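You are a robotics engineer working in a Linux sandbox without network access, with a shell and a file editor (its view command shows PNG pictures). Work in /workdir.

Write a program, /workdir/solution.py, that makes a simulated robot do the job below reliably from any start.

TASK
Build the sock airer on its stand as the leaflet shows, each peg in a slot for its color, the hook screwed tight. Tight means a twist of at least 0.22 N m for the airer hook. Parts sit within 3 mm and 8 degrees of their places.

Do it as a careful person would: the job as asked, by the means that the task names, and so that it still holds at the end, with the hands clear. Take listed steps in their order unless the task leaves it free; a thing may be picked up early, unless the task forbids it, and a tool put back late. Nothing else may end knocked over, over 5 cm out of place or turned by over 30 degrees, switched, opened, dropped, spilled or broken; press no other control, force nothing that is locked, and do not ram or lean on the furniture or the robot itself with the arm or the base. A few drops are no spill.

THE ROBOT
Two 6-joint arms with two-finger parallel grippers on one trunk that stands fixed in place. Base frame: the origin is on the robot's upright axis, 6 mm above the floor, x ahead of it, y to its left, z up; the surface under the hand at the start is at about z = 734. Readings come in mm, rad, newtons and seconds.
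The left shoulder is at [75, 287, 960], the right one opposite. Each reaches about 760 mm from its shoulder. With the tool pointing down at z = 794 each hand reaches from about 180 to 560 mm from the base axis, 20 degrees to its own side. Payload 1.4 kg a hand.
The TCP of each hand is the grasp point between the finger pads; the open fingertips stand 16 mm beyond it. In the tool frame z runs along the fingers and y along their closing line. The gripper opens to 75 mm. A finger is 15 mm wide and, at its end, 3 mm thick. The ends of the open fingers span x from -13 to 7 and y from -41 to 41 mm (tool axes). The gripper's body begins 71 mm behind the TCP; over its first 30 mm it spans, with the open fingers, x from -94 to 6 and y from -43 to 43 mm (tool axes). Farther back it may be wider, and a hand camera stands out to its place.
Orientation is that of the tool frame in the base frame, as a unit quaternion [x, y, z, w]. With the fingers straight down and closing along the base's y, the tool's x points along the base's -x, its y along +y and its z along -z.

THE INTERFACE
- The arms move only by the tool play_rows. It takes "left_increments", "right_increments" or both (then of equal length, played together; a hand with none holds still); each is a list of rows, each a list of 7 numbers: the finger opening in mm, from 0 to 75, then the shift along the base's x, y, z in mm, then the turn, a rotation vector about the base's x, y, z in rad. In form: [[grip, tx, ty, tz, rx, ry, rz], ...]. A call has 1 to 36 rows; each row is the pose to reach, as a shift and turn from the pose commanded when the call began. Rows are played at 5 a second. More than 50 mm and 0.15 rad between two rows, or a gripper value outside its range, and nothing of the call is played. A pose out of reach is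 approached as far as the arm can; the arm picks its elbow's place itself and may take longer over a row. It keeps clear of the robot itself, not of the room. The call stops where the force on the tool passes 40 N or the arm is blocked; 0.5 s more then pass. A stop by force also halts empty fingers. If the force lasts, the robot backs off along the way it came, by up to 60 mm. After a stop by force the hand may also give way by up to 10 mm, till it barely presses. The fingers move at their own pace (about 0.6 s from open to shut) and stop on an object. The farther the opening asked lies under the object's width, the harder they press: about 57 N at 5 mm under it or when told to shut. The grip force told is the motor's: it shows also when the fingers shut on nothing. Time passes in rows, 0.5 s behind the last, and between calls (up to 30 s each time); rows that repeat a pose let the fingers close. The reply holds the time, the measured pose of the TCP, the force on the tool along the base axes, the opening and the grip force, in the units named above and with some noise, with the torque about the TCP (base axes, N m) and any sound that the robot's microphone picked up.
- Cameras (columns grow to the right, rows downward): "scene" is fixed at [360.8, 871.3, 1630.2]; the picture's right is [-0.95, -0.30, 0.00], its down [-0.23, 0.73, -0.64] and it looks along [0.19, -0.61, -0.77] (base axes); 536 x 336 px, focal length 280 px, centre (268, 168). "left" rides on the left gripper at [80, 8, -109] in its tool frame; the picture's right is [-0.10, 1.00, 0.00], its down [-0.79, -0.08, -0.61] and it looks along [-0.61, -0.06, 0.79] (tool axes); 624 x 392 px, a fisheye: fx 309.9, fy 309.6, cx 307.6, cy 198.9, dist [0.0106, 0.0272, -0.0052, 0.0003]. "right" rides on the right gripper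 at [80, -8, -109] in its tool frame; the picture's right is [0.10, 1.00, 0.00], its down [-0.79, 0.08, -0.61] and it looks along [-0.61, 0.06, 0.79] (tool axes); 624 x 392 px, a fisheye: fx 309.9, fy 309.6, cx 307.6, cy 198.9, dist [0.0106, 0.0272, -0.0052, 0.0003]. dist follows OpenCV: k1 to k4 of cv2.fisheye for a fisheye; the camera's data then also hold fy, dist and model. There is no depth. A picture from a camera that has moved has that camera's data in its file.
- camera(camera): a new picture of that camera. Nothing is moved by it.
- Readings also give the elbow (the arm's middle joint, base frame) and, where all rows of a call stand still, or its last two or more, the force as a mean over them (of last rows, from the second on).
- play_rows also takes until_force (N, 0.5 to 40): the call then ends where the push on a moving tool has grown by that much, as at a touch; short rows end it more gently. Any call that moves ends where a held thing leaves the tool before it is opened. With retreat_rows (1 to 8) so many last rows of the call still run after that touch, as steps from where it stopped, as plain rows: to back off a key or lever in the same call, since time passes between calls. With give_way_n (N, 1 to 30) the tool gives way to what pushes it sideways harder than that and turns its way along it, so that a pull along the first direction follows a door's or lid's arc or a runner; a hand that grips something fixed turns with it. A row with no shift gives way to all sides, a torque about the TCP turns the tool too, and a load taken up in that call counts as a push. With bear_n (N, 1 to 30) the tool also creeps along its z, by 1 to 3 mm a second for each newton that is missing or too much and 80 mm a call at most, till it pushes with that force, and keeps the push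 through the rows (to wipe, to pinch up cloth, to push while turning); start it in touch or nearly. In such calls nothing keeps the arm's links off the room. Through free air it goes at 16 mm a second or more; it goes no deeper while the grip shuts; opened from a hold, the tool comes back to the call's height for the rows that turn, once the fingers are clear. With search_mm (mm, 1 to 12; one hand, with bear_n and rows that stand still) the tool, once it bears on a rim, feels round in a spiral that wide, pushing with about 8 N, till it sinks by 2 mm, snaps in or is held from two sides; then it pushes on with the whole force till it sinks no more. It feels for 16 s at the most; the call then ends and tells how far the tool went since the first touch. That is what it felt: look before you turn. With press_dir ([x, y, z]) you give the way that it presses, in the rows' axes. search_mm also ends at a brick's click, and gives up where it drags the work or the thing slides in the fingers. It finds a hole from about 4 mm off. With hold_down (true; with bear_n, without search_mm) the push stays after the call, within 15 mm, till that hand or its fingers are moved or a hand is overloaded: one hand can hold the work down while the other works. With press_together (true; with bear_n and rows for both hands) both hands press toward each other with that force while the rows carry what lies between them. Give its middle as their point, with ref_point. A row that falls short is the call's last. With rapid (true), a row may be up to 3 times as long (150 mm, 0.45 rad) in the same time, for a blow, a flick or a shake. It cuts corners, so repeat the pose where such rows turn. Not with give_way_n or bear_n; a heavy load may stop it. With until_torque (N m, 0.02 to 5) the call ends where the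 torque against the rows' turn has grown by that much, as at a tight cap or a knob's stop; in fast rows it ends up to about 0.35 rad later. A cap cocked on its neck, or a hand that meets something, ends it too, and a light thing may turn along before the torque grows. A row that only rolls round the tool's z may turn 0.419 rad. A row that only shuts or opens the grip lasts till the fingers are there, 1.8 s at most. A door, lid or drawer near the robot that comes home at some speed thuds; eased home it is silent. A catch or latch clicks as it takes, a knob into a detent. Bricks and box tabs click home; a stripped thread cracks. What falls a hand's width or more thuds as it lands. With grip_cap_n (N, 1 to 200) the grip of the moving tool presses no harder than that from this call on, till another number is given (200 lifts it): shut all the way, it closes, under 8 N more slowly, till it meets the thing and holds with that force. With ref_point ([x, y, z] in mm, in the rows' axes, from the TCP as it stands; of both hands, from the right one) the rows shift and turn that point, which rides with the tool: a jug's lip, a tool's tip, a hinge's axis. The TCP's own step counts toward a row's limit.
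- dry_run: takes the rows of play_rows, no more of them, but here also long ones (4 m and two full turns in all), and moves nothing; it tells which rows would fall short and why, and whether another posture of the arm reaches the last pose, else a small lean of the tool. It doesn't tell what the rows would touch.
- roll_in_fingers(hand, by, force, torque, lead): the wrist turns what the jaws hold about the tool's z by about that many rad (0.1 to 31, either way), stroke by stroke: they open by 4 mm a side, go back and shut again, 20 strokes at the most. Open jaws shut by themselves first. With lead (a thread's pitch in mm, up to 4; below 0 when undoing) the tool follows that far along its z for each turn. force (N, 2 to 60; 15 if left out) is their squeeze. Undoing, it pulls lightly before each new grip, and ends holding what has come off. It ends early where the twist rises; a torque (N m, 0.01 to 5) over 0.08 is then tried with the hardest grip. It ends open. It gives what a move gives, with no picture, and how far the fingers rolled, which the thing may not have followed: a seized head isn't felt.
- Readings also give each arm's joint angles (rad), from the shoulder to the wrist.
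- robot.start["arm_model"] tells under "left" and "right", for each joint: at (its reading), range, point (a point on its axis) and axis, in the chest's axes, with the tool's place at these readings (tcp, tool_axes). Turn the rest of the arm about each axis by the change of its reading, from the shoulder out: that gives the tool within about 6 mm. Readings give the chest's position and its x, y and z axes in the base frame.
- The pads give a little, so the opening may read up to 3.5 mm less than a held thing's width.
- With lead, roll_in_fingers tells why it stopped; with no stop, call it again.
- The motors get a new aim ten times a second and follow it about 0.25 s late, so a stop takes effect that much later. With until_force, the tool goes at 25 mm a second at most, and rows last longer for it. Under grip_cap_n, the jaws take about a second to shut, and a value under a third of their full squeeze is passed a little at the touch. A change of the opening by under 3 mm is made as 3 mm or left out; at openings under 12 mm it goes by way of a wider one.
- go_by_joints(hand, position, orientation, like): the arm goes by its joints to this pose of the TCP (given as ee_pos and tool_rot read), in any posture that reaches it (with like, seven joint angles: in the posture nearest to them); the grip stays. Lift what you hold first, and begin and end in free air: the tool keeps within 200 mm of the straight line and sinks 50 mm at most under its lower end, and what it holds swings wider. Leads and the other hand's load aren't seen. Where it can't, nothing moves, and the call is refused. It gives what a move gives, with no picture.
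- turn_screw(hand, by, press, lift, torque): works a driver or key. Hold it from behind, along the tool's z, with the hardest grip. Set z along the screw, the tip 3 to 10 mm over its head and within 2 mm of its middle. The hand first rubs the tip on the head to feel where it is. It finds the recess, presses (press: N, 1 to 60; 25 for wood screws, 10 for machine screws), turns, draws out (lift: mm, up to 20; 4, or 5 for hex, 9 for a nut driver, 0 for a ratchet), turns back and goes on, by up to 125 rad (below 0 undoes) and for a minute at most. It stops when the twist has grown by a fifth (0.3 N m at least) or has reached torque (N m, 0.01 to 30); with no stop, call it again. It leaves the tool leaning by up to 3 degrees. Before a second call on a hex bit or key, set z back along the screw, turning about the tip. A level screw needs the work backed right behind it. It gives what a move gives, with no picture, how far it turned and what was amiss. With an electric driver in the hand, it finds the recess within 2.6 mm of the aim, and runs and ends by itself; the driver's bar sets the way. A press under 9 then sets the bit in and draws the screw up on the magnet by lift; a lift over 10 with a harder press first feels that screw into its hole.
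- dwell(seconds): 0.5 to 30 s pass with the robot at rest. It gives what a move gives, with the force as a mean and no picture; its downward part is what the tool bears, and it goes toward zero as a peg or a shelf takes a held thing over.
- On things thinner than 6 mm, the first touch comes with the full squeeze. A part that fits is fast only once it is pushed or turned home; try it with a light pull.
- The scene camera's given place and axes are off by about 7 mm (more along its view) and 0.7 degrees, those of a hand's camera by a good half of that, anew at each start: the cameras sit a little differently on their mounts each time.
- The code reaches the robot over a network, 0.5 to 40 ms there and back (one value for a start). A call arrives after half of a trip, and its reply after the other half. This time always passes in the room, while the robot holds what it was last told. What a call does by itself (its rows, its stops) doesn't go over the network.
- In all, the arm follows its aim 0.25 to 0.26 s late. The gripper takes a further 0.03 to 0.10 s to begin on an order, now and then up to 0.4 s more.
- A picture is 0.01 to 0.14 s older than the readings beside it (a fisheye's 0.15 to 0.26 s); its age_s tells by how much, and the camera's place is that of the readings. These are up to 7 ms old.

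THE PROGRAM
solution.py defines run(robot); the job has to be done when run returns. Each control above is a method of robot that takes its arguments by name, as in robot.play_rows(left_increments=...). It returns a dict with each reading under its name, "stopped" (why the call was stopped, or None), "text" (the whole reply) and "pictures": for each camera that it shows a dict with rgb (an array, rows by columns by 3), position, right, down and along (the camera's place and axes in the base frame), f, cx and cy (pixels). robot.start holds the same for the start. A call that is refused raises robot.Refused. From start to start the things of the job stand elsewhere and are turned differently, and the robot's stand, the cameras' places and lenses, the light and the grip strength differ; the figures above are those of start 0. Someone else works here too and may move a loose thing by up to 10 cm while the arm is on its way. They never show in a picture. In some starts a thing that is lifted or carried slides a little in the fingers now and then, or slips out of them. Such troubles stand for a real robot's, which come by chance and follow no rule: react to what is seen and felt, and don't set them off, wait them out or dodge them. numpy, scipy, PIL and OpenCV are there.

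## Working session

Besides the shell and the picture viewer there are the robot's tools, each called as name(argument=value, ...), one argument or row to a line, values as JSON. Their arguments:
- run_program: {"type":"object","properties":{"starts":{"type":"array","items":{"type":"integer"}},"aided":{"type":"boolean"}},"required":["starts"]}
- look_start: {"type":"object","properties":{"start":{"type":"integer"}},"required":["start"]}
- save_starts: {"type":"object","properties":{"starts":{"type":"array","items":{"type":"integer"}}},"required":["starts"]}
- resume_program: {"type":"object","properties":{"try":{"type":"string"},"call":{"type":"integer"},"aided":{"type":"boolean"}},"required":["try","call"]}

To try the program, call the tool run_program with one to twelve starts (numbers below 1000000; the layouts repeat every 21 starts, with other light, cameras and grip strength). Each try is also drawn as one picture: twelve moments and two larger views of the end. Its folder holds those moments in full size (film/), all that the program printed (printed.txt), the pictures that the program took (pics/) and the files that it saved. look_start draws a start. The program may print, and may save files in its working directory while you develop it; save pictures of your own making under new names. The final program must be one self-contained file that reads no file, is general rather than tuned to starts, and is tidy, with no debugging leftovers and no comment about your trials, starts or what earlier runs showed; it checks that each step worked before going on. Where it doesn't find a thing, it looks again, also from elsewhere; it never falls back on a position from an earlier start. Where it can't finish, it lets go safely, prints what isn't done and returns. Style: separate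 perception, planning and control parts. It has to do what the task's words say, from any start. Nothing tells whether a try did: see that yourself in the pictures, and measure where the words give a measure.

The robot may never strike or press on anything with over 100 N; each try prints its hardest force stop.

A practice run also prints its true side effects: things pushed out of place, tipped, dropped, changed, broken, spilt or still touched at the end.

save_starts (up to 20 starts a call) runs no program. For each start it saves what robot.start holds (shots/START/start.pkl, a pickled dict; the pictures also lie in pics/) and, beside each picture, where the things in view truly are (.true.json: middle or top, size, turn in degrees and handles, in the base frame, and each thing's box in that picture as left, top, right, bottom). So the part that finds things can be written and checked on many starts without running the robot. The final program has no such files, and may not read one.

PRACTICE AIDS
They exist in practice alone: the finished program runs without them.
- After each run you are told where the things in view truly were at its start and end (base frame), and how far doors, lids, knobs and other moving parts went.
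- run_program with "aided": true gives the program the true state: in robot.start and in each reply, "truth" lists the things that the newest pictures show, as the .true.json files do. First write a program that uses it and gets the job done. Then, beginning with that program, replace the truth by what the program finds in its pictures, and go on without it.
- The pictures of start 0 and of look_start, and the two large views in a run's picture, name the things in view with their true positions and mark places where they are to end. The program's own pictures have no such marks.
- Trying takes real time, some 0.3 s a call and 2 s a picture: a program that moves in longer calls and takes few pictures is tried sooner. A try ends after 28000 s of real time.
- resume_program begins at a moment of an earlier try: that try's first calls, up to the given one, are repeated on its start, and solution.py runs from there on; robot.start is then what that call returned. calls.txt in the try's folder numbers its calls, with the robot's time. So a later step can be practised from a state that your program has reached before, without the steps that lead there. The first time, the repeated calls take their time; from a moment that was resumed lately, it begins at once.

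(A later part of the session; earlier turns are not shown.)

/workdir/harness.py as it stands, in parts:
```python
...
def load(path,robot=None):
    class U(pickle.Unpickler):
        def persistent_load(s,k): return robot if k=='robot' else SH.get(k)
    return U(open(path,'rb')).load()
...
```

run_program(
  starts=[1054,1055,1056,1057,1058,1059,1060,1061,1062,1063],
)

```text
start 1054: the program ran to its end; ended at 1913 s after 1105 calls; force stops 0; side effects: none; picture: runs/063_start1054/film.png
truly, at the start (base frame, mm): airer spine middle [405.0, 313.0, 765.0], turned -150.0 degrees; cross bar middle [380.0, 507.0, 746.0], turned 176.0 degrees; cross bar middle [422.0, 670.0, 746.0], turned 180.0 degrees; cross bar middle [348.0, 576.0, 746.0], turned 6.0 degrees; cover strip middle [525.0, -212.0, 745.0], turned 100.0 degrees; red hanging peg middle [471.0, -183.0, 786.0], turned -84.0 degrees; red hanging peg middle [357.0, -136.0, 786.0], turned -84.0 degrees; yellow hanging peg middle [297.0, -84.0, 786.0], turned -84.0 degrees; yellow hanging peg middle [310.0, -200.0, 786.0], turned -84.0 degrees; yellow hanging peg middle [370.0, -253.0, 786.0], turned -84.0 degrees; yellow hanging peg middle [404.0, -72.0, 786.0], turned -84.0 degrees; yellow hanging peg middle [417.0, -189.0, 786.0], turned -84.0 degrees; yellow hanging peg middle [477.0, -241.0, 786.0], turned -84.0 degrees; blue hanging peg middle [303.0, -142.0, 786.0], turned -84.0 degrees; blue hanging peg middle [316.0, -258.0, 786.0], turned -84.0 degrees; blue hanging peg middle [351.0, -78.0, 786.0], turned -84.0 degrees
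truly, at the end (base frame, mm): airer spine middle [431.0, 170.0, 846.0], turned 96.0 degrees; cross bar middle [432.0, 170.0, 842.0], turned -175.0 degrees; cross bar middle [442.0, 62.0, 842.0], turned -173.0 degrees; cross bar middle [421.0, 278.0, 842.0], turned 6.0 degrees; cover strip middle [431.0, 169.0, 854.0], turned 95.0 degrees; red hanging peg middle [447.0, 11.0, 811.0], turned -84.0 degrees; red hanging peg middle [415.0, 329.0, 811.0], turned -84.0 degrees; yellow hanging peg middle [485.0, 284.0, 824.0], turned 6.0 degrees; yellow hanging peg middle [507.0, 70.0, 824.0], turned 6.0 degrees; yellow hanging peg middle [357.0, 271.0, 823.0], turned 6.0 degrees; yellow hanging peg middle [497.0, 176.0, 824.0], turned 5.0 degrees; yellow hanging peg middle [367.0, 164.0, 824.0], turned 5.0 degrees; yellow hanging peg middle [378.0, 55.0, 824.0], turned 7.0 degrees; blue hanging peg middle [544.0, 291.0, 824.0], turned 6.0 degrees; blue hanging peg middle [319.0, 48.0, 824.0], turned -172.0 degrees; blue hanging peg middle [308.0, 158.0, 824.0], turned 4.0 degrees
Done: looking round
Done: clearing the site
Done: the spine on the stand
Done: the cross bars
Done: the cover strip
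Done: the hook screwed tight
Done: the yellow pegs
Trying again: the fingers did not get round the peg
Done: the blue pegs
Done: the red pegs
Done: every peg seen in its slot
Done: straightening the cross bars where a hand gets at them

start 1055: the program ran to its end; ended at 2312 s after 1296 calls; force stops 0; side effects: none; picture: runs/063_start1055/film.png
truly, at the start (base frame, mm): airer spine middle [483.0, 338.0, 764.0], turned -19.0 degrees; cross bar middle [513.0, 459.0, 745.0], turned 174.0 degrees; cross bar middle [516.0, 529.0, 745.0], turned -6.0 degrees; cross bar middle [589.0, 662.0, 745.0], turned -154.0 degrees; cover strip middle [736.0, -174.0, 744.0], turned 127.0 degrees; red hanging peg middle [488.0, -189.0, 785.0], turned -91.0 degrees; red hanging peg middle [381.0, -129.0, 785.0], turned -91.0 degrees; yellow hanging peg middle [329.0, -70.0, 785.0], turned -91.0 degrees; yellow hanging peg middle [327.0, -186.0, 785.0], turned -91.0 degrees; yellow hanging peg middle [380.0, -245.0, 785.0], turned -91.0 degrees; yellow hanging peg middle [436.0, -72.0, 785.0], turned -91.0 degrees; yellow hanging peg middle [434.0, -188.0, 785.0], turned -91.0 degrees; yellow hanging peg middle [487.0, -246.0, 785.0], turned -91.0 degrees; blue hanging peg middle [328.0, -128.0, 785.0], turned -91.0 degrees; blue hanging peg middle [326.0, -244.0, 785.0], turned -91.0 degrees; blue hanging peg middle [382.0, -71.0, 785.0], turned -91.0 degrees
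truly, at the end (base frame, mm): airer spine middle [492.0, 166.0, 845.0], turned 89.0 degrees; cross bar middle [493.0, 166.0, 841.0], turned 179.0 degrees; cross bar middle [495.0, 274.0, 841.0], turned -1.0 degrees; cross bar middle [490.0, 59.0, 841.0], turned 179.0 degrees; cover strip middle [492.0, 166.0, 853.0], turned -91.0 degrees; red hanging peg middle [496.0, 324.0, 810.0], turned 89.0 degrees; red hanging peg middle [488.0, 8.0, 810.0], turned -88.0 degrees; yellow hanging peg middle [558.0, 165.0, 823.0], turned -1.0 degrees; yellow hanging peg middle [556.0, 58.0, 823.0], turned -1.0 degrees; yellow hanging peg middle [431.0, 273.0, 823.0], turned -1.0 degrees; yellow hanging peg middle [560.0, 272.0, 823.0], turned -1.0 degrees; yellow hanging peg middle [428.0, 168.0, 823.0], turned -1.0 degrees; yellow hanging peg middle [426.0, 60.0, 823.0], turned -179.0 degrees; blue hanging peg middle [618.0, 272.0, 823.0], turned -1.0 degrees; blue hanging peg middle [614.0, 57.0, 823.0], turned -1.0 degrees; blue hanging peg middle [615.0, 164.0, 823.0], turned -1.0 degrees
Done: looking round
Trying again: the hook is not where it was
Done: clearing the site
Trying again: the spine slipped out of the fingers
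Done: the spine on the stand
Trying again: the cross bar slipped out of the fingers
Done: the cross bars
Done: the cover strip
Done: the hook screwed tight
Done: the yellow pegs
Done: the blue pegs
Done: the red pegs
Done: every peg seen in its slot
Done: straightening the cross bars where a hand gets at them

start 1056: the program ran to its end; ended at 1875 s after 1040 calls; force stops 0; side effects: none; picture: runs/063_start1056/film.png
truly, at the start (base frame, mm): airer spine middle [469.0, 379.0, 770.0], turned -173.0 degrees; cross bar middle [438.0, 463.0, 754.0], turned -8.0 degrees; cross bar middle [596.0, 526.0, 754.0], turned 168.0 degrees; cross bar middle [531.0, 619.0, 754.0], turned 169.0 degrees; cover strip middle [683.0, -192.0, 753.0], turned 17.0 degrees; red hanging peg middle [444.0, -174.0, 788.0], turned -95.0 degrees; red hanging peg middle [355.0, -115.0, 788.0], turned -95.0 degrees; yellow hanging peg middle [313.0, -61.0, 788.0], turned -95.0 degrees; yellow hanging peg middle [305.0, -162.0, 788.0], turned -95.0 degrees; yellow hanging peg middle [347.0, -216.0, 788.0], turned -95.0 degrees; yellow hanging peg middle [406.0, -69.0, 788.0], turned -95.0 degrees; yellow hanging peg middle [398.0, -170.0, 788.0], turned -95.0 degrees; yellow hanging peg middle [440.0, -224.0, 788.0], turned -95.0 degrees; blue hanging peg middle [309.0, -111.0, 788.0], turned -95.0 degrees; blue hanging peg middle [300.0, -212.0, 788.0], turned -95.0 degrees; blue hanging peg middle [360.0, -65.0, 788.0], turned -95.0 degrees
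truly, at the end (base frame, mm): airer spine middle [485.0, 174.0, 840.0], turned -94.0 degrees; cross bar middle [484.0, 174.0, 837.0], turned -6.0 degrees; cross bar middle [478.0, 81.0, 837.0], turned 175.0 degrees; cross bar middle [492.0, 267.0, 837.0], turned 175.0 degrees; cover strip middle [484.0, 174.0, 847.0], turned 86.0 degrees; red hanging peg middle [496.0, 312.0, 810.0], turned -94.0 degrees; red hanging peg middle [474.0, 36.0, 810.0], turned -92.0 degrees; yellow hanging peg middle [549.0, 263.0, 821.0], turned -5.0 degrees; yellow hanging peg middle [541.0, 169.0, 821.0], turned -6.0 degrees; yellow hanging peg middle [428.0, 179.0, 821.0], turned -5.0 degrees; yellow hanging peg middle [534.0, 75.0, 821.0], turned -6.0 degrees; yellow hanging peg middle [437.0, 273.0, 821.0], turned -5.0 degrees; yellow hanging peg middle [422.0, 86.0, 822.0], turned 175.0 degrees; blue hanging peg middle [585.0, 70.0, 821.0], turned -5.0 degrees; blue hanging peg middle [591.0, 163.0, 821.0], turned -5.0 degrees; blue hanging peg middle [377.0, 185.0, 821.0], turned -5.0 degrees
Done: looking round
Done: clearing the site
Done: the spine on the stand
Done: the cross bars
Done: the cover strip
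Done: the hook screwed tight
Done: the yellow pegs
Done: the blue pegs
Done: the red pegs
Done: every peg seen in its slot
Done: straightening the cross bars where a hand gets at them

start 1057: the program ran to its end; ended at 2252 s after 1268 calls; force stops 0; side effects: none; picture: runs/063_start1057/film.png
truly, at the start (base frame, mm): airer spine middle [460.0, 252.0, 763.0], turned 21.0 degrees; cross bar middle [453.0, 462.0, 746.0], turned 7.0 degrees; cross bar middle [447.0, 518.0, 746.0], turned 6.0 degrees; cross bar middle [372.0, 585.0, 746.0], turned 6.0 degrees; cover strip middle [616.0, -83.0, 745.0], turned 118.0 degrees; red hanging peg middle [520.0, -200.0, 781.0], turned -84.0 degrees; red hanging peg middle [419.0, -159.0, 781.0], turned -84.0 degrees; yellow hanging peg middle [366.0, -113.0, 781.0], turned -84.0 degrees; yellow hanging peg middle [377.0, -216.0, 781.0], turned -84.0 degrees; yellow hanging peg middle [431.0, -262.0, 781.0], turned -84.0 degrees; yellow hanging peg middle [461.0, -102.0, 781.0], turned -84.0 degrees; yellow hanging peg middle [473.0, -205.0, 781.0], turned -84.0 degrees; yellow hanging peg middle [526.0, -251.0, 781.0], turned -84.0 degrees; blue hanging peg middle [372.0, -165.0, 781.0], turned -84.0 degrees; blue hanging peg middle [383.0, -267.0, 781.0], turned -84.0 degrees; blue hanging peg middle [413.0, -108.0, 781.0], turned -84.0 degrees
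truly, at the end (base frame, mm): airer spine middle [489.0, 149.0, 835.0], turned 97.0 degrees; cross bar middle [489.0, 149.0, 831.0], turned 6.0 degrees; cross bar middle [478.0, 245.0, 831.0], turned 8.0 degrees; cross bar middle [501.0, 54.0, 831.0], turned 8.0 degrees; cover strip middle [489.0, 149.0, 842.0], turned -83.0 degrees; red hanging peg middle [472.0, 290.0, 804.0], turned -82.0 degrees; red hanging peg middle [506.0, 9.0, 804.0], turned -82.0 degrees; yellow hanging peg middle [547.0, 155.0, 816.0], turned 6.0 degrees; yellow hanging peg middle [536.0, 253.0, 816.0], turned 8.0 degrees; yellow hanging peg middle [421.0, 237.0, 815.0], turned 8.0 degrees; yellow hanging peg middle [559.0, 62.0, 816.0], turned 7.0 degrees; yellow hanging peg middle [432.0, 144.0, 815.0], turned -173.0 degrees; yellow hanging peg middle [444.0, 46.0, 815.0], turned 7.0 degrees; blue hanging peg middle [599.0, 161.0, 815.0], turned 6.0 degrees; blue hanging peg middle [392.0, 40.0, 815.0], turned -172.0 degrees; blue hanging peg middle [587.0, 260.0, 815.0], turned 8.0 degrees
Done: looking round
Done: clearing the site
Done: the spine on the stand
Done: the cross bars
Done: the cover strip
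Done: the hook screwed tight
Done: the yellow pegs
Done: the blue pegs
Done: the red pegs
Done: every peg seen in its slot
Done: straightening the cross bars where a hand gets at them

start 1058: the program ran to its end; ended at 1971 s after 1147 calls; force stops 0; side effects: none; picture: runs/063_start1058/film.png
truly, at the start (base frame, mm): airer spine middle [586.0, 422.0, 755.0], turned 12.0 degrees; cross bar middle [503.0, 279.0, 739.0], turned 13.0 degrees; cross bar middle [571.0, 523.0, 739.0], turned -6.0 degrees; cross bar middle [638.0, 614.0, 739.0], turned -164.0 degrees; cover strip middle [570.0, -211.0, 738.0], turned -105.0 degrees; red hanging peg middle [474.0, -186.0, 773.0], turned -97.0 degrees; red hanging peg middle [388.0, -126.0, 773.0], turned -97.0 degrees; yellow hanging peg middle [348.0, -71.0, 773.0], turned -97.0 degrees; yellow hanging peg middle [337.0, -170.0, 773.0], turned -97.0 degrees; yellow hanging peg middle [377.0, -225.0, 773.0], turned -97.0 degrees; yellow hanging peg middle [440.0, -82.0, 773.0], turned -97.0 degrees; yellow hanging peg middle [428.0, -181.0, 773.0], turned -97.0 degrees; yellow hanging peg middle [469.0, -236.0, 773.0], turned -97.0 degrees; blue hanging peg middle [342.0, -120.0, 773.0], turned -97.0 degrees; blue hanging peg middle [331.0, -220.0, 773.0], turned -97.0 degrees; blue hanging peg middle [394.0, -76.0, 773.0], turned -97.0 degrees
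truly, at the end (base frame, mm): airer spine middle [526.0, 161.0, 824.0], turned -97.0 degrees; cross bar middle [537.0, 253.0, 821.0], turned -7.0 degrees; cross bar middle [526.0, 161.0, 821.0], turned -8.0 degrees; cross bar middle [516.0, 69.0, 821.0], turned 174.0 degrees; cover strip middle [526.0, 161.0, 831.0], turned -97.0 degrees; red hanging peg middle [542.0, 297.0, 795.0], turned -97.0 degrees; red hanging peg middle [510.0, 25.0, 794.0], turned -95.0 degrees; yellow hanging peg middle [581.0, 153.0, 806.0], turned -8.0 degrees; yellow hanging peg middle [593.0, 247.0, 806.0], turned -7.0 degrees; yellow hanging peg middle [482.0, 259.0, 806.0], turned -7.0 degrees; yellow hanging peg middle [571.0, 63.0, 805.0], turned -6.0 degrees; yellow hanging peg middle [471.0, 169.0, 805.0], turned -7.0 degrees; yellow hanging peg middle [460.0, 75.0, 805.0], turned 175.0 degrees; blue hanging peg middle [643.0, 241.0, 805.0], turned -6.0 degrees; blue hanging peg middle [631.0, 146.0, 805.0], turned -8.0 degrees; blue hanging peg middle [410.0, 80.0, 805.0], turned 174.0 degrees
Done: looking round
Done: clearing the site
Done: the spine on the stand
Done: the cross bars
Done: the cover strip
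Done: the hook screwed tight
Done: the yellow pegs
Trying again: the peg slipped out of the fingers
Done: the blue pegs
Done: the red pegs
Done: every peg seen in its slot
Done: straightening the cross bars where a hand gets at them

start 1059: the program ran to its end; ended at 1946 s after 1087 calls; force stops 0; side effects: none; picture: runs/063_start1059/film.png
truly, at the start (base frame, mm): airer spine middle [621.0, 117.0, 768.0], turned 111.0 degrees; cross bar middle [433.0, 367.0, 750.0], turned 10.0 degrees; cross bar middle [516.0, 445.0, 750.0], turned 0.0 degrees; cross bar middle [531.0, 587.0, 750.0], turned 13.0 degrees; cover strip middle [666.0, -334.0, 749.0], turned 26.0 degrees; red hanging peg middle [469.0, -263.0, 789.0], turned -92.0 degrees; red hanging peg middle [366.0, -203.0, 789.0], turned -92.0 degrees; yellow hanging peg middle [315.0, -145.0, 789.0], turned -92.0 degrees; yellow hanging peg middle [312.0, -258.0, 789.0], turned -92.0 degrees; yellow hanging peg middle [362.0, -316.0, 789.0], turned -92.0 degrees; yellow hanging peg middle [420.0, -148.0, 789.0], turned -92.0 degrees; yellow hanging peg middle [416.0, -262.0, 789.0], turned -92.0 degrees; yellow hanging peg middle [467.0, -320.0, 789.0], turned -92.0 degrees; blue hanging peg middle [313.0, -202.0, 789.0], turned -92.0 degrees; blue hanging peg middle [310.0, -315.0, 789.0], turned -92.0 degrees; blue hanging peg middle [368.0, -147.0, 789.0], turned -92.0 degrees
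truly, at the end (base frame, mm): airer spine middle [482.0, 90.0, 847.0], turned 88.0 degrees; cross bar middle [477.0, -15.0, 843.0], turned -2.0 degrees; cross bar middle [487.0, 195.0, 843.0], turned -2.0 degrees; cross bar middle [482.0, 90.0, 843.0], turned -3.0 degrees; cover strip middle [481.0, 91.0, 855.0], turned 88.0 degrees; red hanging peg middle [488.0, 245.0, 813.0], turned -92.0 degrees; red hanging peg middle [475.0, -64.0, 813.0], turned -92.0 degrees; yellow hanging peg middle [545.0, 87.0, 826.0], turned -3.0 degrees; yellow hanging peg middle [550.0, 193.0, 826.0], turned -2.0 degrees; yellow hanging peg middle [540.0, -16.0, 826.0], turned -2.0 degrees; yellow hanging peg middle [419.0, 93.0, 825.0], turned -3.0 degrees; yellow hanging peg middle [425.0, 198.0, 826.0], turned -3.0 degrees; yellow hanging peg middle [414.0, -12.0, 825.0], turned -3.0 degrees; blue hanging peg middle [598.0, -19.0, 826.0], turned 179.0 degrees; blue hanging peg middle [362.0, 96.0, 826.0], turned -2.0 degrees; blue hanging peg middle [607.0, 191.0, 825.0], turned -3.0 degrees
Done: looking round
Done: clearing the site
Done: the spine on the stand
Done: the cross bars
Done: the cover strip
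Done: the hook screwed tight
Done: the yellow pegs
Done: the blue pegs
Done: the red pegs
Done: every peg seen in its slot
Done: straightening the cross bars where a hand gets at them

start 1060: the program ran to its end; ended at 1996 s after 1130 calls; force stops 0; side effects: none; picture: runs/063_start1060/film.png
truly, at the start (base frame, mm): airer spine middle [458.0, 428.0, 761.0], turned 176.0 degrees; cross bar middle [506.0, 522.0, 744.0], turned -16.0 degrees; cross bar middle [418.0, 381.0, 744.0], turned 176.0 degrees; cross bar middle [459.0, 666.0, 744.0], turned -22.0 degrees; cover strip middle [625.0, -210.0, 743.0], turned 84.0 degrees; red hanging peg middle [452.0, -170.0, 779.0], turned -93.0 degrees; red hanging peg middle [361.0, -114.0, 779.0], turned -93.0 degrees; yellow hanging peg middle [317.0, -60.0, 779.0], turned -93.0 degrees; yellow hanging peg middle [311.0, -162.0, 779.0], turned -93.0 degrees; yellow hanging peg middle [355.0, -215.0, 779.0], turned -93.0 degrees; yellow hanging peg middle [411.0, -66.0, 779.0], turned -93.0 degrees; yellow hanging peg middle [405.0, -168.0, 779.0], turned -93.0 degrees; yellow hanging peg middle [449.0, -221.0, 779.0], turned -93.0 degrees; blue hanging peg middle [314.0, -111.0, 779.0], turned -93.0 degrees; blue hanging peg middle [308.0, -213.0, 779.0], turned -93.0 degrees; blue hanging peg middle [364.0, -63.0, 779.0], turned -93.0 degrees
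truly, at the end (base frame, mm): airer spine middle [482.0, 178.0, 831.0], turned 87.0 degrees; cross bar middle [483.0, 178.0, 828.0], turned -4.0 degrees; cross bar middle [478.0, 84.0, 828.0], turned 177.0 degrees; cross bar middle [488.0, 273.0, 828.0], turned -3.0 degrees; cover strip middle [483.0, 179.0, 838.0], turned 87.0 degrees; red hanging peg middle [475.0, 40.0, 801.0], turned -92.0 degrees; red hanging peg middle [489.0, 317.0, 801.0], turned -93.0 degrees; yellow hanging peg middle [544.0, 270.0, 812.0], turned -4.0 degrees; yellow hanging peg middle [539.0, 174.0, 812.0], turned -5.0 degrees; yellow hanging peg middle [426.0, 183.0, 812.0], turned -5.0 degrees; yellow hanging peg middle [535.0, 82.0, 813.0], turned -3.0 degrees; yellow hanging peg middle [431.0, 276.0, 812.0], turned -3.0 degrees; yellow hanging peg middle [422.0, 87.0, 813.0], turned 177.0 degrees; blue hanging peg middle [596.0, 267.0, 812.0], turned -4.0 degrees; blue hanging peg middle [587.0, 79.0, 812.0], turned -3.0 degrees; blue hanging peg middle [591.0, 170.0, 812.0], turned -4.0 degrees
Done: looking round
Trying again: the cross bar is not where it was
Done: clearing the site
Done: the spine on the stand
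Done: the cross bars
Done: the cover strip
Done: the hook screwed tight
Done: the yellow pegs
Done: the blue pegs
Done: the red pegs
Done: every peg seen in its slot
Done: straightening the cross bars where a hand gets at them

start 1061: the program ran to its end; ended at 2176 s after 1210 calls; force stops 0; side effects: none; picture: runs/063_start1061/film.png
truly, at the start (base frame, mm): airer spine middle [466.0, 274.0, 759.0], turned -8.0 degrees; cross bar middle [343.0, 35.0, 743.0], turned -116.0 degrees; cross bar middle [528.0, 367.0, 743.0], turned 172.0 degrees; cross bar middle [658.0, 412.0, 743.0], turned -10.0 degrees; cover strip middle [548.0, -249.0, 742.0], turned -108.0 degrees; red hanging peg middle [435.0, -313.0, 777.0], turned -96.0 degrees; red hanging peg middle [347.0, -252.0, 777.0], turned -96.0 degrees; yellow hanging peg middle [306.0, -197.0, 777.0], turned -96.0 degrees; yellow hanging peg middle [295.0, -298.0, 777.0], turned -96.0 degrees; yellow hanging peg middle [336.0, -353.0, 777.0], turned -96.0 degrees; yellow hanging peg middle [399.0, -207.0, 777.0], turned -96.0 degrees; yellow hanging peg middle [388.0, -308.0, 777.0], turned -96.0 degrees; yellow hanging peg middle [429.0, -363.0, 777.0], turned -96.0 degrees; blue hanging peg middle [300.0, -247.0, 777.0], turned -96.0 degrees; blue hanging peg middle [289.0, -348.0, 777.0], turned -96.0 degrees; blue hanging peg middle [353.0, -202.0, 777.0], turned -96.0 degrees
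truly, at the end (base frame, mm): airer spine middle [482.0, 35.0, 829.0], turned -97.0 degrees; cross bar middle [472.0, -58.0, 826.0], turned 174.0 degrees; cross bar middle [482.0, 35.0, 826.0], turned 173.0 degrees; cross bar middle [494.0, 128.0, 826.0], turned -6.0 degrees; cover strip middle [482.0, 35.0, 836.0], turned -97.0 degrees; red hanging peg middle [499.0, 173.0, 799.0], turned -97.0 degrees; red hanging peg middle [466.0, -102.0, 799.0], turned -97.0 degrees; yellow hanging peg middle [539.0, 28.0, 811.0], turned -7.0 degrees; yellow hanging peg middle [551.0, 123.0, 811.0], turned -7.0 degrees; yellow hanging peg middle [426.0, 42.0, 810.0], turned -6.0 degrees; yellow hanging peg middle [415.0, -52.0, 811.0], turned 174.0 degrees; yellow hanging peg middle [438.0, 134.0, 810.0], turned -6.0 degrees; yellow hanging peg middle [527.0, -64.0, 811.0], turned -5.0 degrees; blue hanging peg middle [589.0, 22.0, 810.0], turned -7.0 degrees; blue hanging peg middle [375.0, 48.0, 810.0], turned -6.0 degrees; blue hanging peg middle [601.0, 117.0, 810.0], turned -6.0 degrees
Done: looking round
Done: clearing the site
Done: the spine on the stand
Trying again: the cross bar is not where it was
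Done: the cross bars
Done: the cover strip
Done: the hook screwed tight
Done: the yellow pegs
Done: the blue pegs
Done: the red pegs
Done: every peg seen in its slot
Done: straightening the cross bars where a hand gets at them

start 1062: the program ran to its end; ended at 2129 s after 1275 calls; force stops 0; side effects: none; picture: runs/063_start1062/film.png
truly, at the start (base frame, mm): airer spine middle [479.0, 286.0, 754.0], turned 43.0 degrees; cross bar middle [504.0, 443.0, 737.0], turned 5.0 degrees; cross bar middle [562.0, 507.0, 737.0], turned 1.0 degrees; cross bar middle [538.0, 595.0, 737.0], turned -2.0 degrees; cover strip middle [656.0, -176.0, 736.0], turned -121.0 degrees; red hanging peg middle [534.0, -206.0, 773.0], turned -89.0 degrees; red hanging peg middle [437.0, -155.0, 773.0], turned -89.0 degrees; yellow hanging peg middle [388.0, -103.0, 773.0], turned -89.0 degrees; yellow hanging peg middle [389.0, -208.0, 773.0], turned -89.0 degrees; yellow hanging peg middle [438.0, -259.0, 773.0], turned -89.0 degrees; yellow hanging peg middle [484.0, -102.0, 773.0], turned -89.0 degrees; yellow hanging peg middle [486.0, -206.0, 773.0], turned -89.0 degrees; yellow hanging peg middle [535.0, -258.0, 773.0], turned -89.0 degrees; blue hanging peg middle [389.0, -155.0, 773.0], turned -89.0 degrees; blue hanging peg middle [390.0, -260.0, 773.0], turned -89.0 degrees; blue hanging peg middle [436.0, -103.0, 773.0], turned -89.0 degrees
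truly, at the end (base frame, mm): airer spine middle [537.0, 145.0, 826.0], turned -89.0 degrees; cross bar middle [535.0, 241.0, 823.0], turned 0.0 degrees; cross bar middle [540.0, 49.0, 823.0], turned 0.0 degrees; cross bar middle [537.0, 145.0, 823.0], turned 0.0 degrees; cover strip middle [537.0, 146.0, 834.0], turned 91.0 degrees; red hanging peg middle [541.0, 2.0, 795.0], turned -90.0 degrees; red hanging peg middle [534.0, 289.0, 796.0], turned -88.0 degrees; yellow hanging peg middle [596.0, 146.0, 807.0], turned 0.0 degrees; yellow hanging peg middle [594.0, 242.0, 808.0], turned 0.0 degrees; yellow hanging peg middle [482.0, 48.0, 807.0], turned 180.0 degrees; yellow hanging peg middle [598.0, 49.0, 807.0], turned 1.0 degrees; yellow hanging peg middle [480.0, 145.0, 807.0], turned 1.0 degrees; yellow hanging peg middle [477.0, 241.0, 807.0], turned 0.0 degrees; blue hanging peg middle [648.0, 145.0, 807.0], turned 0.0 degrees; blue hanging peg middle [429.0, 47.0, 807.0], turned -179.0 degrees; blue hanging peg middle [647.0, 242.0, 807.0], turned 1.0 degrees
Done: looking round
Done: clearing the site
Done: the spine on the stand
Done: the cross bars
Done: the cover strip
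Done: the hook screwed tight
Done: the yellow pegs
Trying again: the peg is not where it was
Done: the blue pegs
Done: the red pegs
Done: every peg seen in its slot
Done: straightening the cross bars where a hand gets at them

start 1063: the program ran to its end; ended at 2807 s after 1637 calls; force stops 0; side effects: none; picture: runs/063_start1063/film.png
truly, at the start (base frame, mm): airer spine middle [567.0, 216.0, 753.0], turned 14.0 degrees; cross bar middle [539.0, 317.0, 736.0], turned -8.0 degrees; cross bar middle [568.0, 385.0, 736.0], turned -2.0 degrees; cross bar middle [514.0, 457.0, 736.0], turned -170.0 degrees; cover strip middle [429.0, 39.0, 735.0], turned 65.0 degrees; red hanging peg middle [547.0, -322.0, 771.0], turned -92.0 degrees; red hanging peg middle [454.0, -267.0, 771.0], turned -92.0 degrees; yellow hanging peg middle [409.0, -214.0, 771.0], turned -92.0 degrees; yellow hanging peg middle [404.0, -316.0, 771.0], turned -92.0 degrees; yellow hanging peg middle [450.0, -369.0, 771.0], turned -92.0 degrees; yellow hanging peg middle [503.0, -218.0, 771.0], turned -92.0 degrees; yellow hanging peg middle [499.0, -320.0, 771.0], turned -92.0 degrees; yellow hanging peg middle [544.0, -373.0, 771.0], turned -92.0 degrees; blue hanging peg middle [407.0, -265.0, 771.0], turned -92.0 degrees; blue hanging peg middle [402.0, -367.0, 771.0], turned -92.0 degrees; blue hanging peg middle [456.0, -216.0, 771.0], turned -92.0 degrees
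truly, at the end (base frame, mm): airer spine middle [570.0, 27.0, 824.0], turned 88.0 degrees; cross bar middle [567.0, -67.0, 821.0], turned -2.0 degrees; cross bar middle [573.0, 122.0, 821.0], turned -2.0 degrees; cross bar middle [570.0, 28.0, 821.0], turned 178.0 degrees; cover strip middle [569.0, 28.0, 831.0], turned 88.0 degrees; red hanging peg middle [575.0, 168.0, 794.0], turned -91.0 degrees; red hanging peg middle [565.0, -112.0, 794.0], turned -91.0 degrees; yellow hanging peg middle [629.0, 120.0, 805.0], turned 179.0 degrees; yellow hanging peg middle [627.0, 26.0, 805.0], turned -1.0 degrees; yellow hanging peg middle [512.0, 30.0, 805.0], turned -3.0 degrees; yellow hanging peg middle [624.0, -70.0, 805.0], turned 178.0 degrees; yellow hanging peg middle [516.0, 125.0, 805.0], turned -2.0 degrees; yellow hanging peg middle [510.0, -65.0, 805.0], turned -2.0 degrees; blue hanging peg middle [679.0, 24.0, 805.0], turned -2.0 degrees; blue hanging peg middle [681.0, 119.0, 805.0], turned 178.0 degrees; blue hanging peg middle [461.0, 31.0, 805.0], turned 178.0 degrees
Done: looking round
Done: clearing the site
Done: the spine on the stand
Done: the cross bars
Done: the cover strip
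Trying again: the knob has worked its way out of the fingers
Done: the hook screwed tight
Done: the yellow pegs
Done: the blue pegs
Done: the red pegs
Done: every peg seen in its slot
Done: straightening the cross bars where a hand gets at them
```

```bash
cd /workdir && ls runs/063_start1054/film && python3 -c "
import cv2,glob
print(cv2.imread('runs/063_start1054/film.png').shape,[cv2.imread(f).shape for f in sorted(glob.glob('runs/063_start1054/film/*.png'))[-3:]])"; head -c 600 runs/063_start1054/calls.txt; grep -n "def stroke" -A48 src/l_worker.py | head -110
```

```text
00_0s.png
01_39s.png
02_105s.png
03_167s.png
04_312s.png
05_433s.png
06_672s.png
07_927s.png
08_1148s.png
09_1346s.png
10_1663s.png
11_1913s.png
(1000, 1280, 3) [(400, 640, 3), (400, 640, 3), (400, 640, 3)]
1 0.0 s camera
2 0.1 s camera
3 4.9 s play_rows
4 6.5 s play_rows
5 6.5 s camera
6 10.5 s play_rows
7 10.5 s camera
8 13.5 s play_rows
9 13.5 s camera
10 17.1 s play_rows
11 17.1 s camera
12 19.5 s play_rows
13 19.5 s camera
14 26.1 s play_rows
15 32.8 s play_rows
16 32.8 s camera
17 36.5 s play_rows
18 36.5 s camera
19 39.1 s play_rows
20 39.1 s camera
21 42.6 s play_rows
22 42.6 s camera
23 45.2 s play_rows
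24 45.2 s camera
25 48.6 s play_rows
26 48.6 s camera
27 50.8 s play_rows
28 50.8 s camera
29 53.0 s play_rows
30 53.0 s camera
31 55.0 s play_rows
32 55.0 s camera
33 57.0 s play_rows
34348:    def stroke(self, hand, grasp, width, low, high):
349-        """Screws the hook on as far as the hand gets at one go. Tells whether it is tight."""
350-        with self.holding_knob(hand, grasp, width, high, low) as left:
351-            self.turn_knob(hand, left(), 2.0)
352-            return left() > 0.22 and self.tighten(hand, min(left(), 0.9), width)
353-
354:    def stroke_back(self, angle, hand, grasp, width, low, high):
355-        with self.holding_knob(hand, grasp, width, low, high) as left:
356-            hand.glide(self.arc(hand.tool, max(-angle, left()), 0.04), 2.0)
```

View /workdir/runs/063_start1063/film.png

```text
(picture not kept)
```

```bash
cd /workdir && ls runs/063_start1054/pics | sort -n | tail -4; cat > ends.py <<'E'
import sys,glob,cv2,numpy as np,os
def blue(im):
    b,g,r=np.moveaxis(im.astype(float)+8,-1,0)
    m=cv2.morphologyEx(((b/r>1.7)&(b>90)).astype(np.uint8),cv2.MORPH_OPEN,np.ones((5,5),np.uint8))
    s=cv2.connectedComponentsWithStats(m)[2][1:,4];return min(6,((s>90)&(s<5000)).sum())
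out=sys.argv[1];rows=[]
for run in sys.argv[2:]:
    fs=sorted(glob.glob('runs/%s/pics/*.png'%run),key=lambda f:int(os.path.basename(f).split('_')[0]))[-6:]
    fs=sorted(fs,key=lambda f:-blue(cv2.imread(f)))[:3];ims=[]
    for f in fs:
        im=cv2.resize(cv2.imread(f),(520,327),interpolation=cv2.INTER_AREA)[:290].copy();cv2.putText(im,run[9:]+' '+os.path.basename(f)[:-4],(4,284),0,0.5,(0,0,255),1);ims.append(im)
    rows.append(np.hstack(ims))
cv2.imwrite(out,np.vstack(rows))
E
python3 ends.py v/e1.png 063_start105{4,5,6,7,8}; python3 ends.py v/e2.png 063_start1059 063_start106{0,1,2,3}
```

```text
1153_left.json
1153_left.png
1165_left.json
1165_left.png
```

View /workdir/v/e1.png

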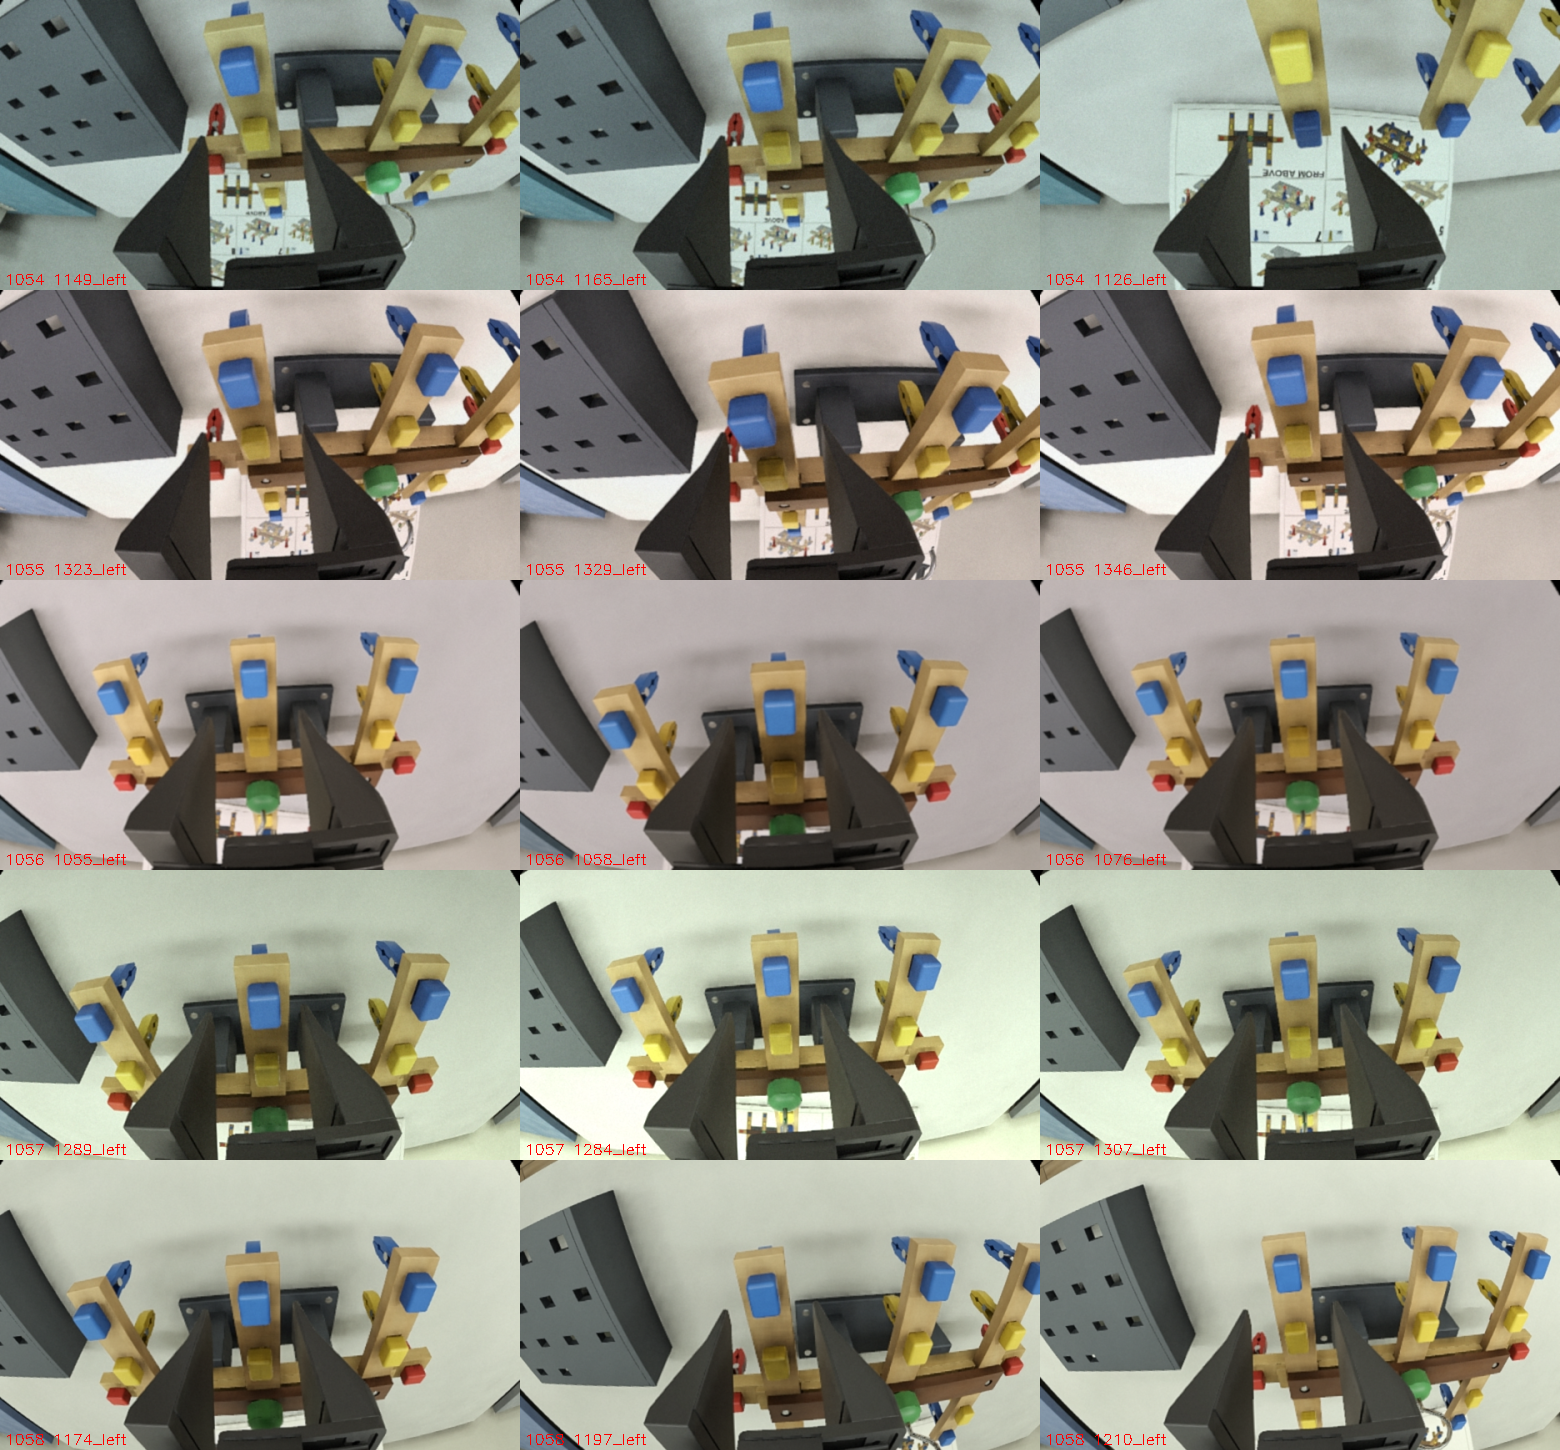

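View /workdir/v/e2.png

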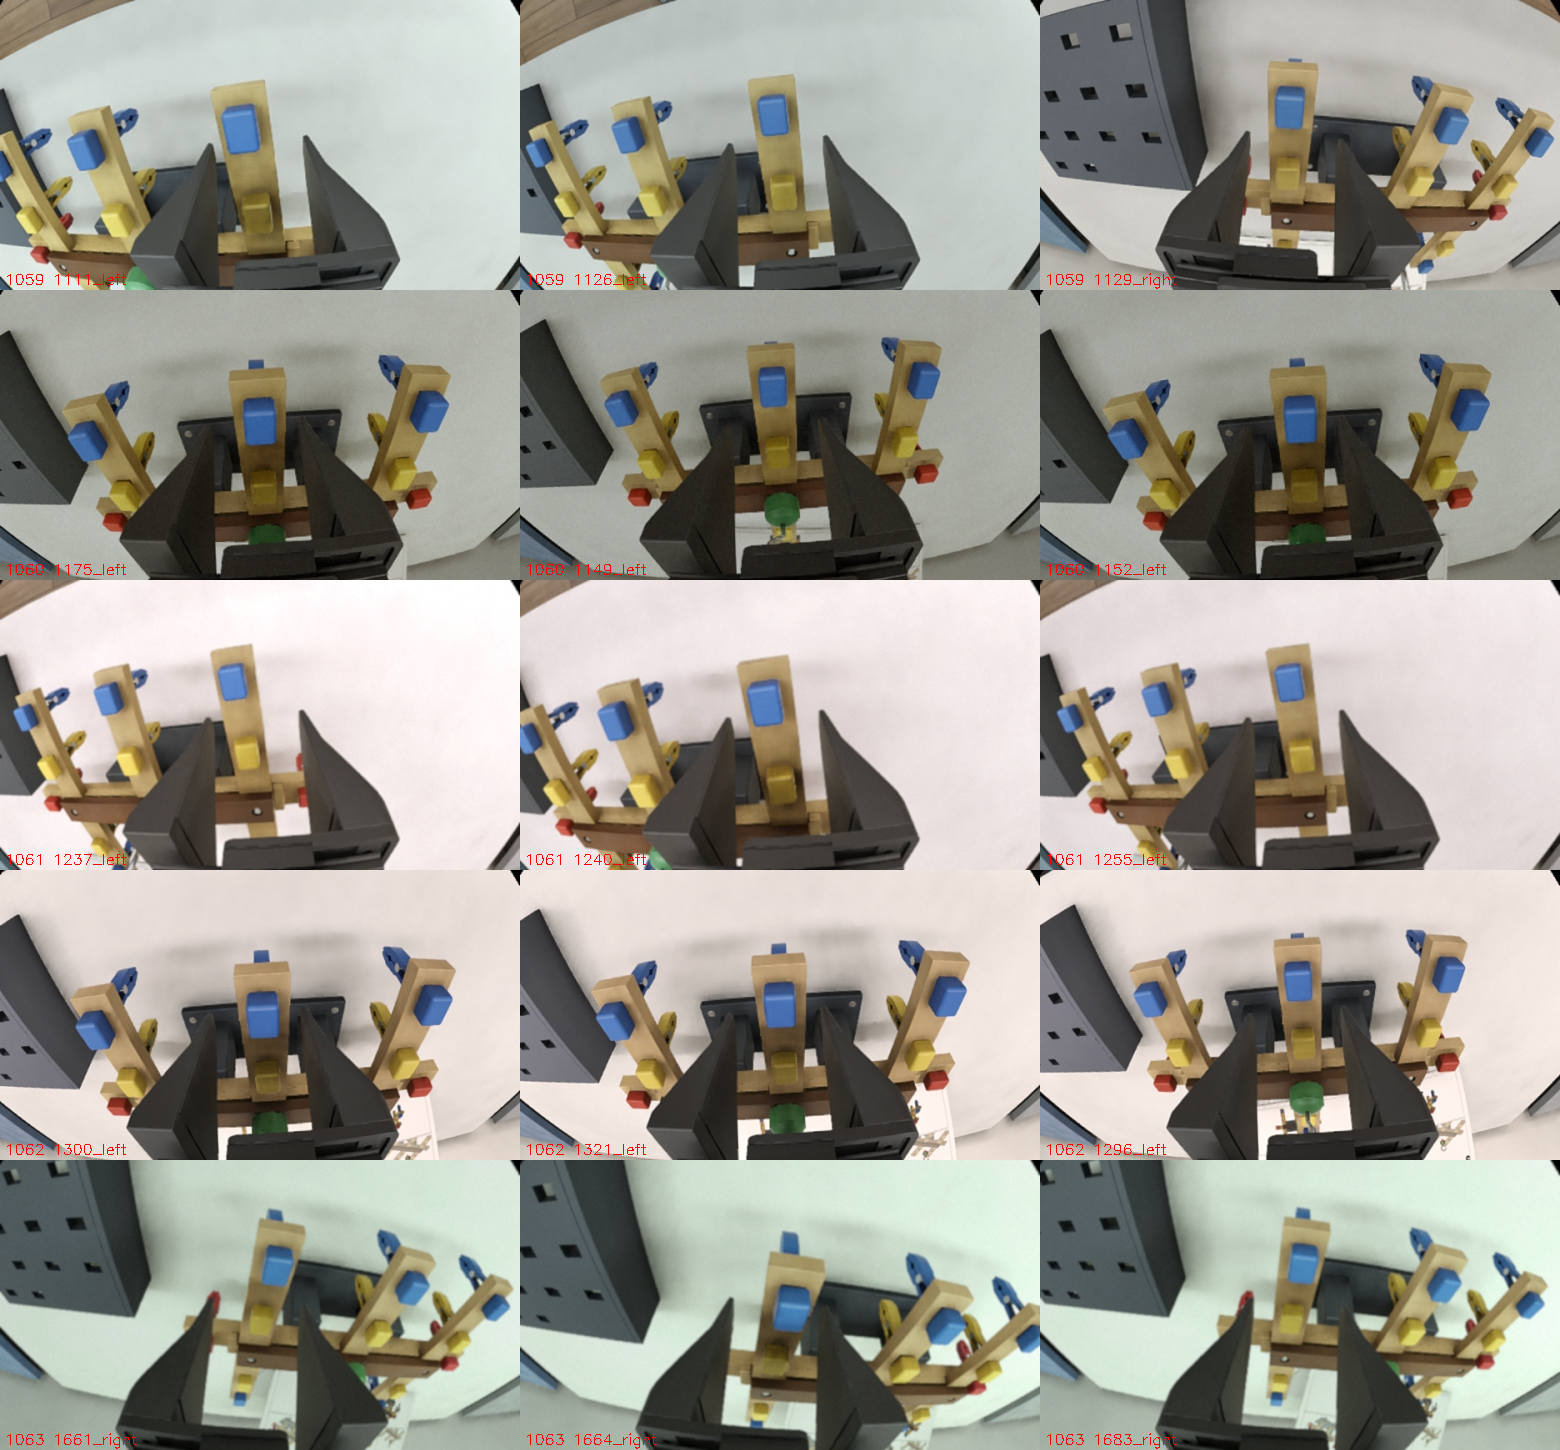

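```bash
cd /workdir && cat runs/063_start1054/pics/1165_left.json | head -c 500; echo; cat > ends2.py <<'E'
import glob,cv2,numpy as np,os,json
S={1054:(431,170,842,6),1055:(492,166,841,-1),1056:(485,174,837,-5),1057:(489,149,831,7),1058:(526,161,821,-7),1059:(482,90,843,-2),1060:(482,178,828,-3),1061:(482,35,826,-7),1062:(537,145,823,1),1063:(570,27,821,-2)}
ims=[]
for s,(x,y,z,a) in S.items():
    a=np.radians(a);u=np.array([np.cos(a),np.sin(a),0]);v=np.array([-np.sin(a),np.cos(a),0]);c=np.array([x,y,z+15.])
    P=np.array([c+115*u+k*100*v for k in (-1,0,1)]+[c+(0,0,20)])
    def score(f):
        j=json.load(open(f[:-3]+'json'));p=(P-j['position'])@np.array([j['right'],j['down'],j['along']]).T
        r=np.hypot(p[:,0],p[:,1]);uv=np.array([j['cx'],j['cy']])+j['f']*p[:,:2]*(np.arctan2(r,p[:,2])/r)[:,None]
        ok=(uv[:,0]>15)&(uv[:,0]<610)&(uv[:,1]>15)&(uv[:,1]<370)&((uv[:,1]<160+0.9*np.abs(np.abs(uv[:,0]-312)-75))|(np.abs(uv[:,0]-312)<55)&(uv[:,1]<290))
        return ok.sum()
    fs=sorted(glob.glob('runs/063_start%d/pics/*.png'%s),key=lambda f:int(os.path.basename(f).split('_')[0]))[-45:][::-1]
    f=max(fs,key=score);im=cv2.resize(cv2.imread(f),(520,327),interpolation=cv2.INTER_AREA);cv2.putText(im,'%d %s'%(s,os.path.basename(f)[:-4]),(4,320),0,0.5,(0,0,255),1);ims.append(im)
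ims+=[ims[0]*0]*2
cv2.imwrite('v/e3.png',np.vstack([np.hstack(ims[k:k+3]) for k in range(0,12,3)]))
E
python3 ends2.py
```

```text
{"position": [220.4, 47.9, 951.7], "right": [0.0081, 0.9999, -0.0117], "down": [0.4525, 0.0068, 0.8918], "along": [0.8917, -0.0124, -0.4524], "f": 309.9, "cx": 307.6, "cy": 198.9, "fy": 309.6, "dist": [0.0106, 0.0272, -0.0052, 0.0003], "model": "fisheye", "age_s": 0.224}
```

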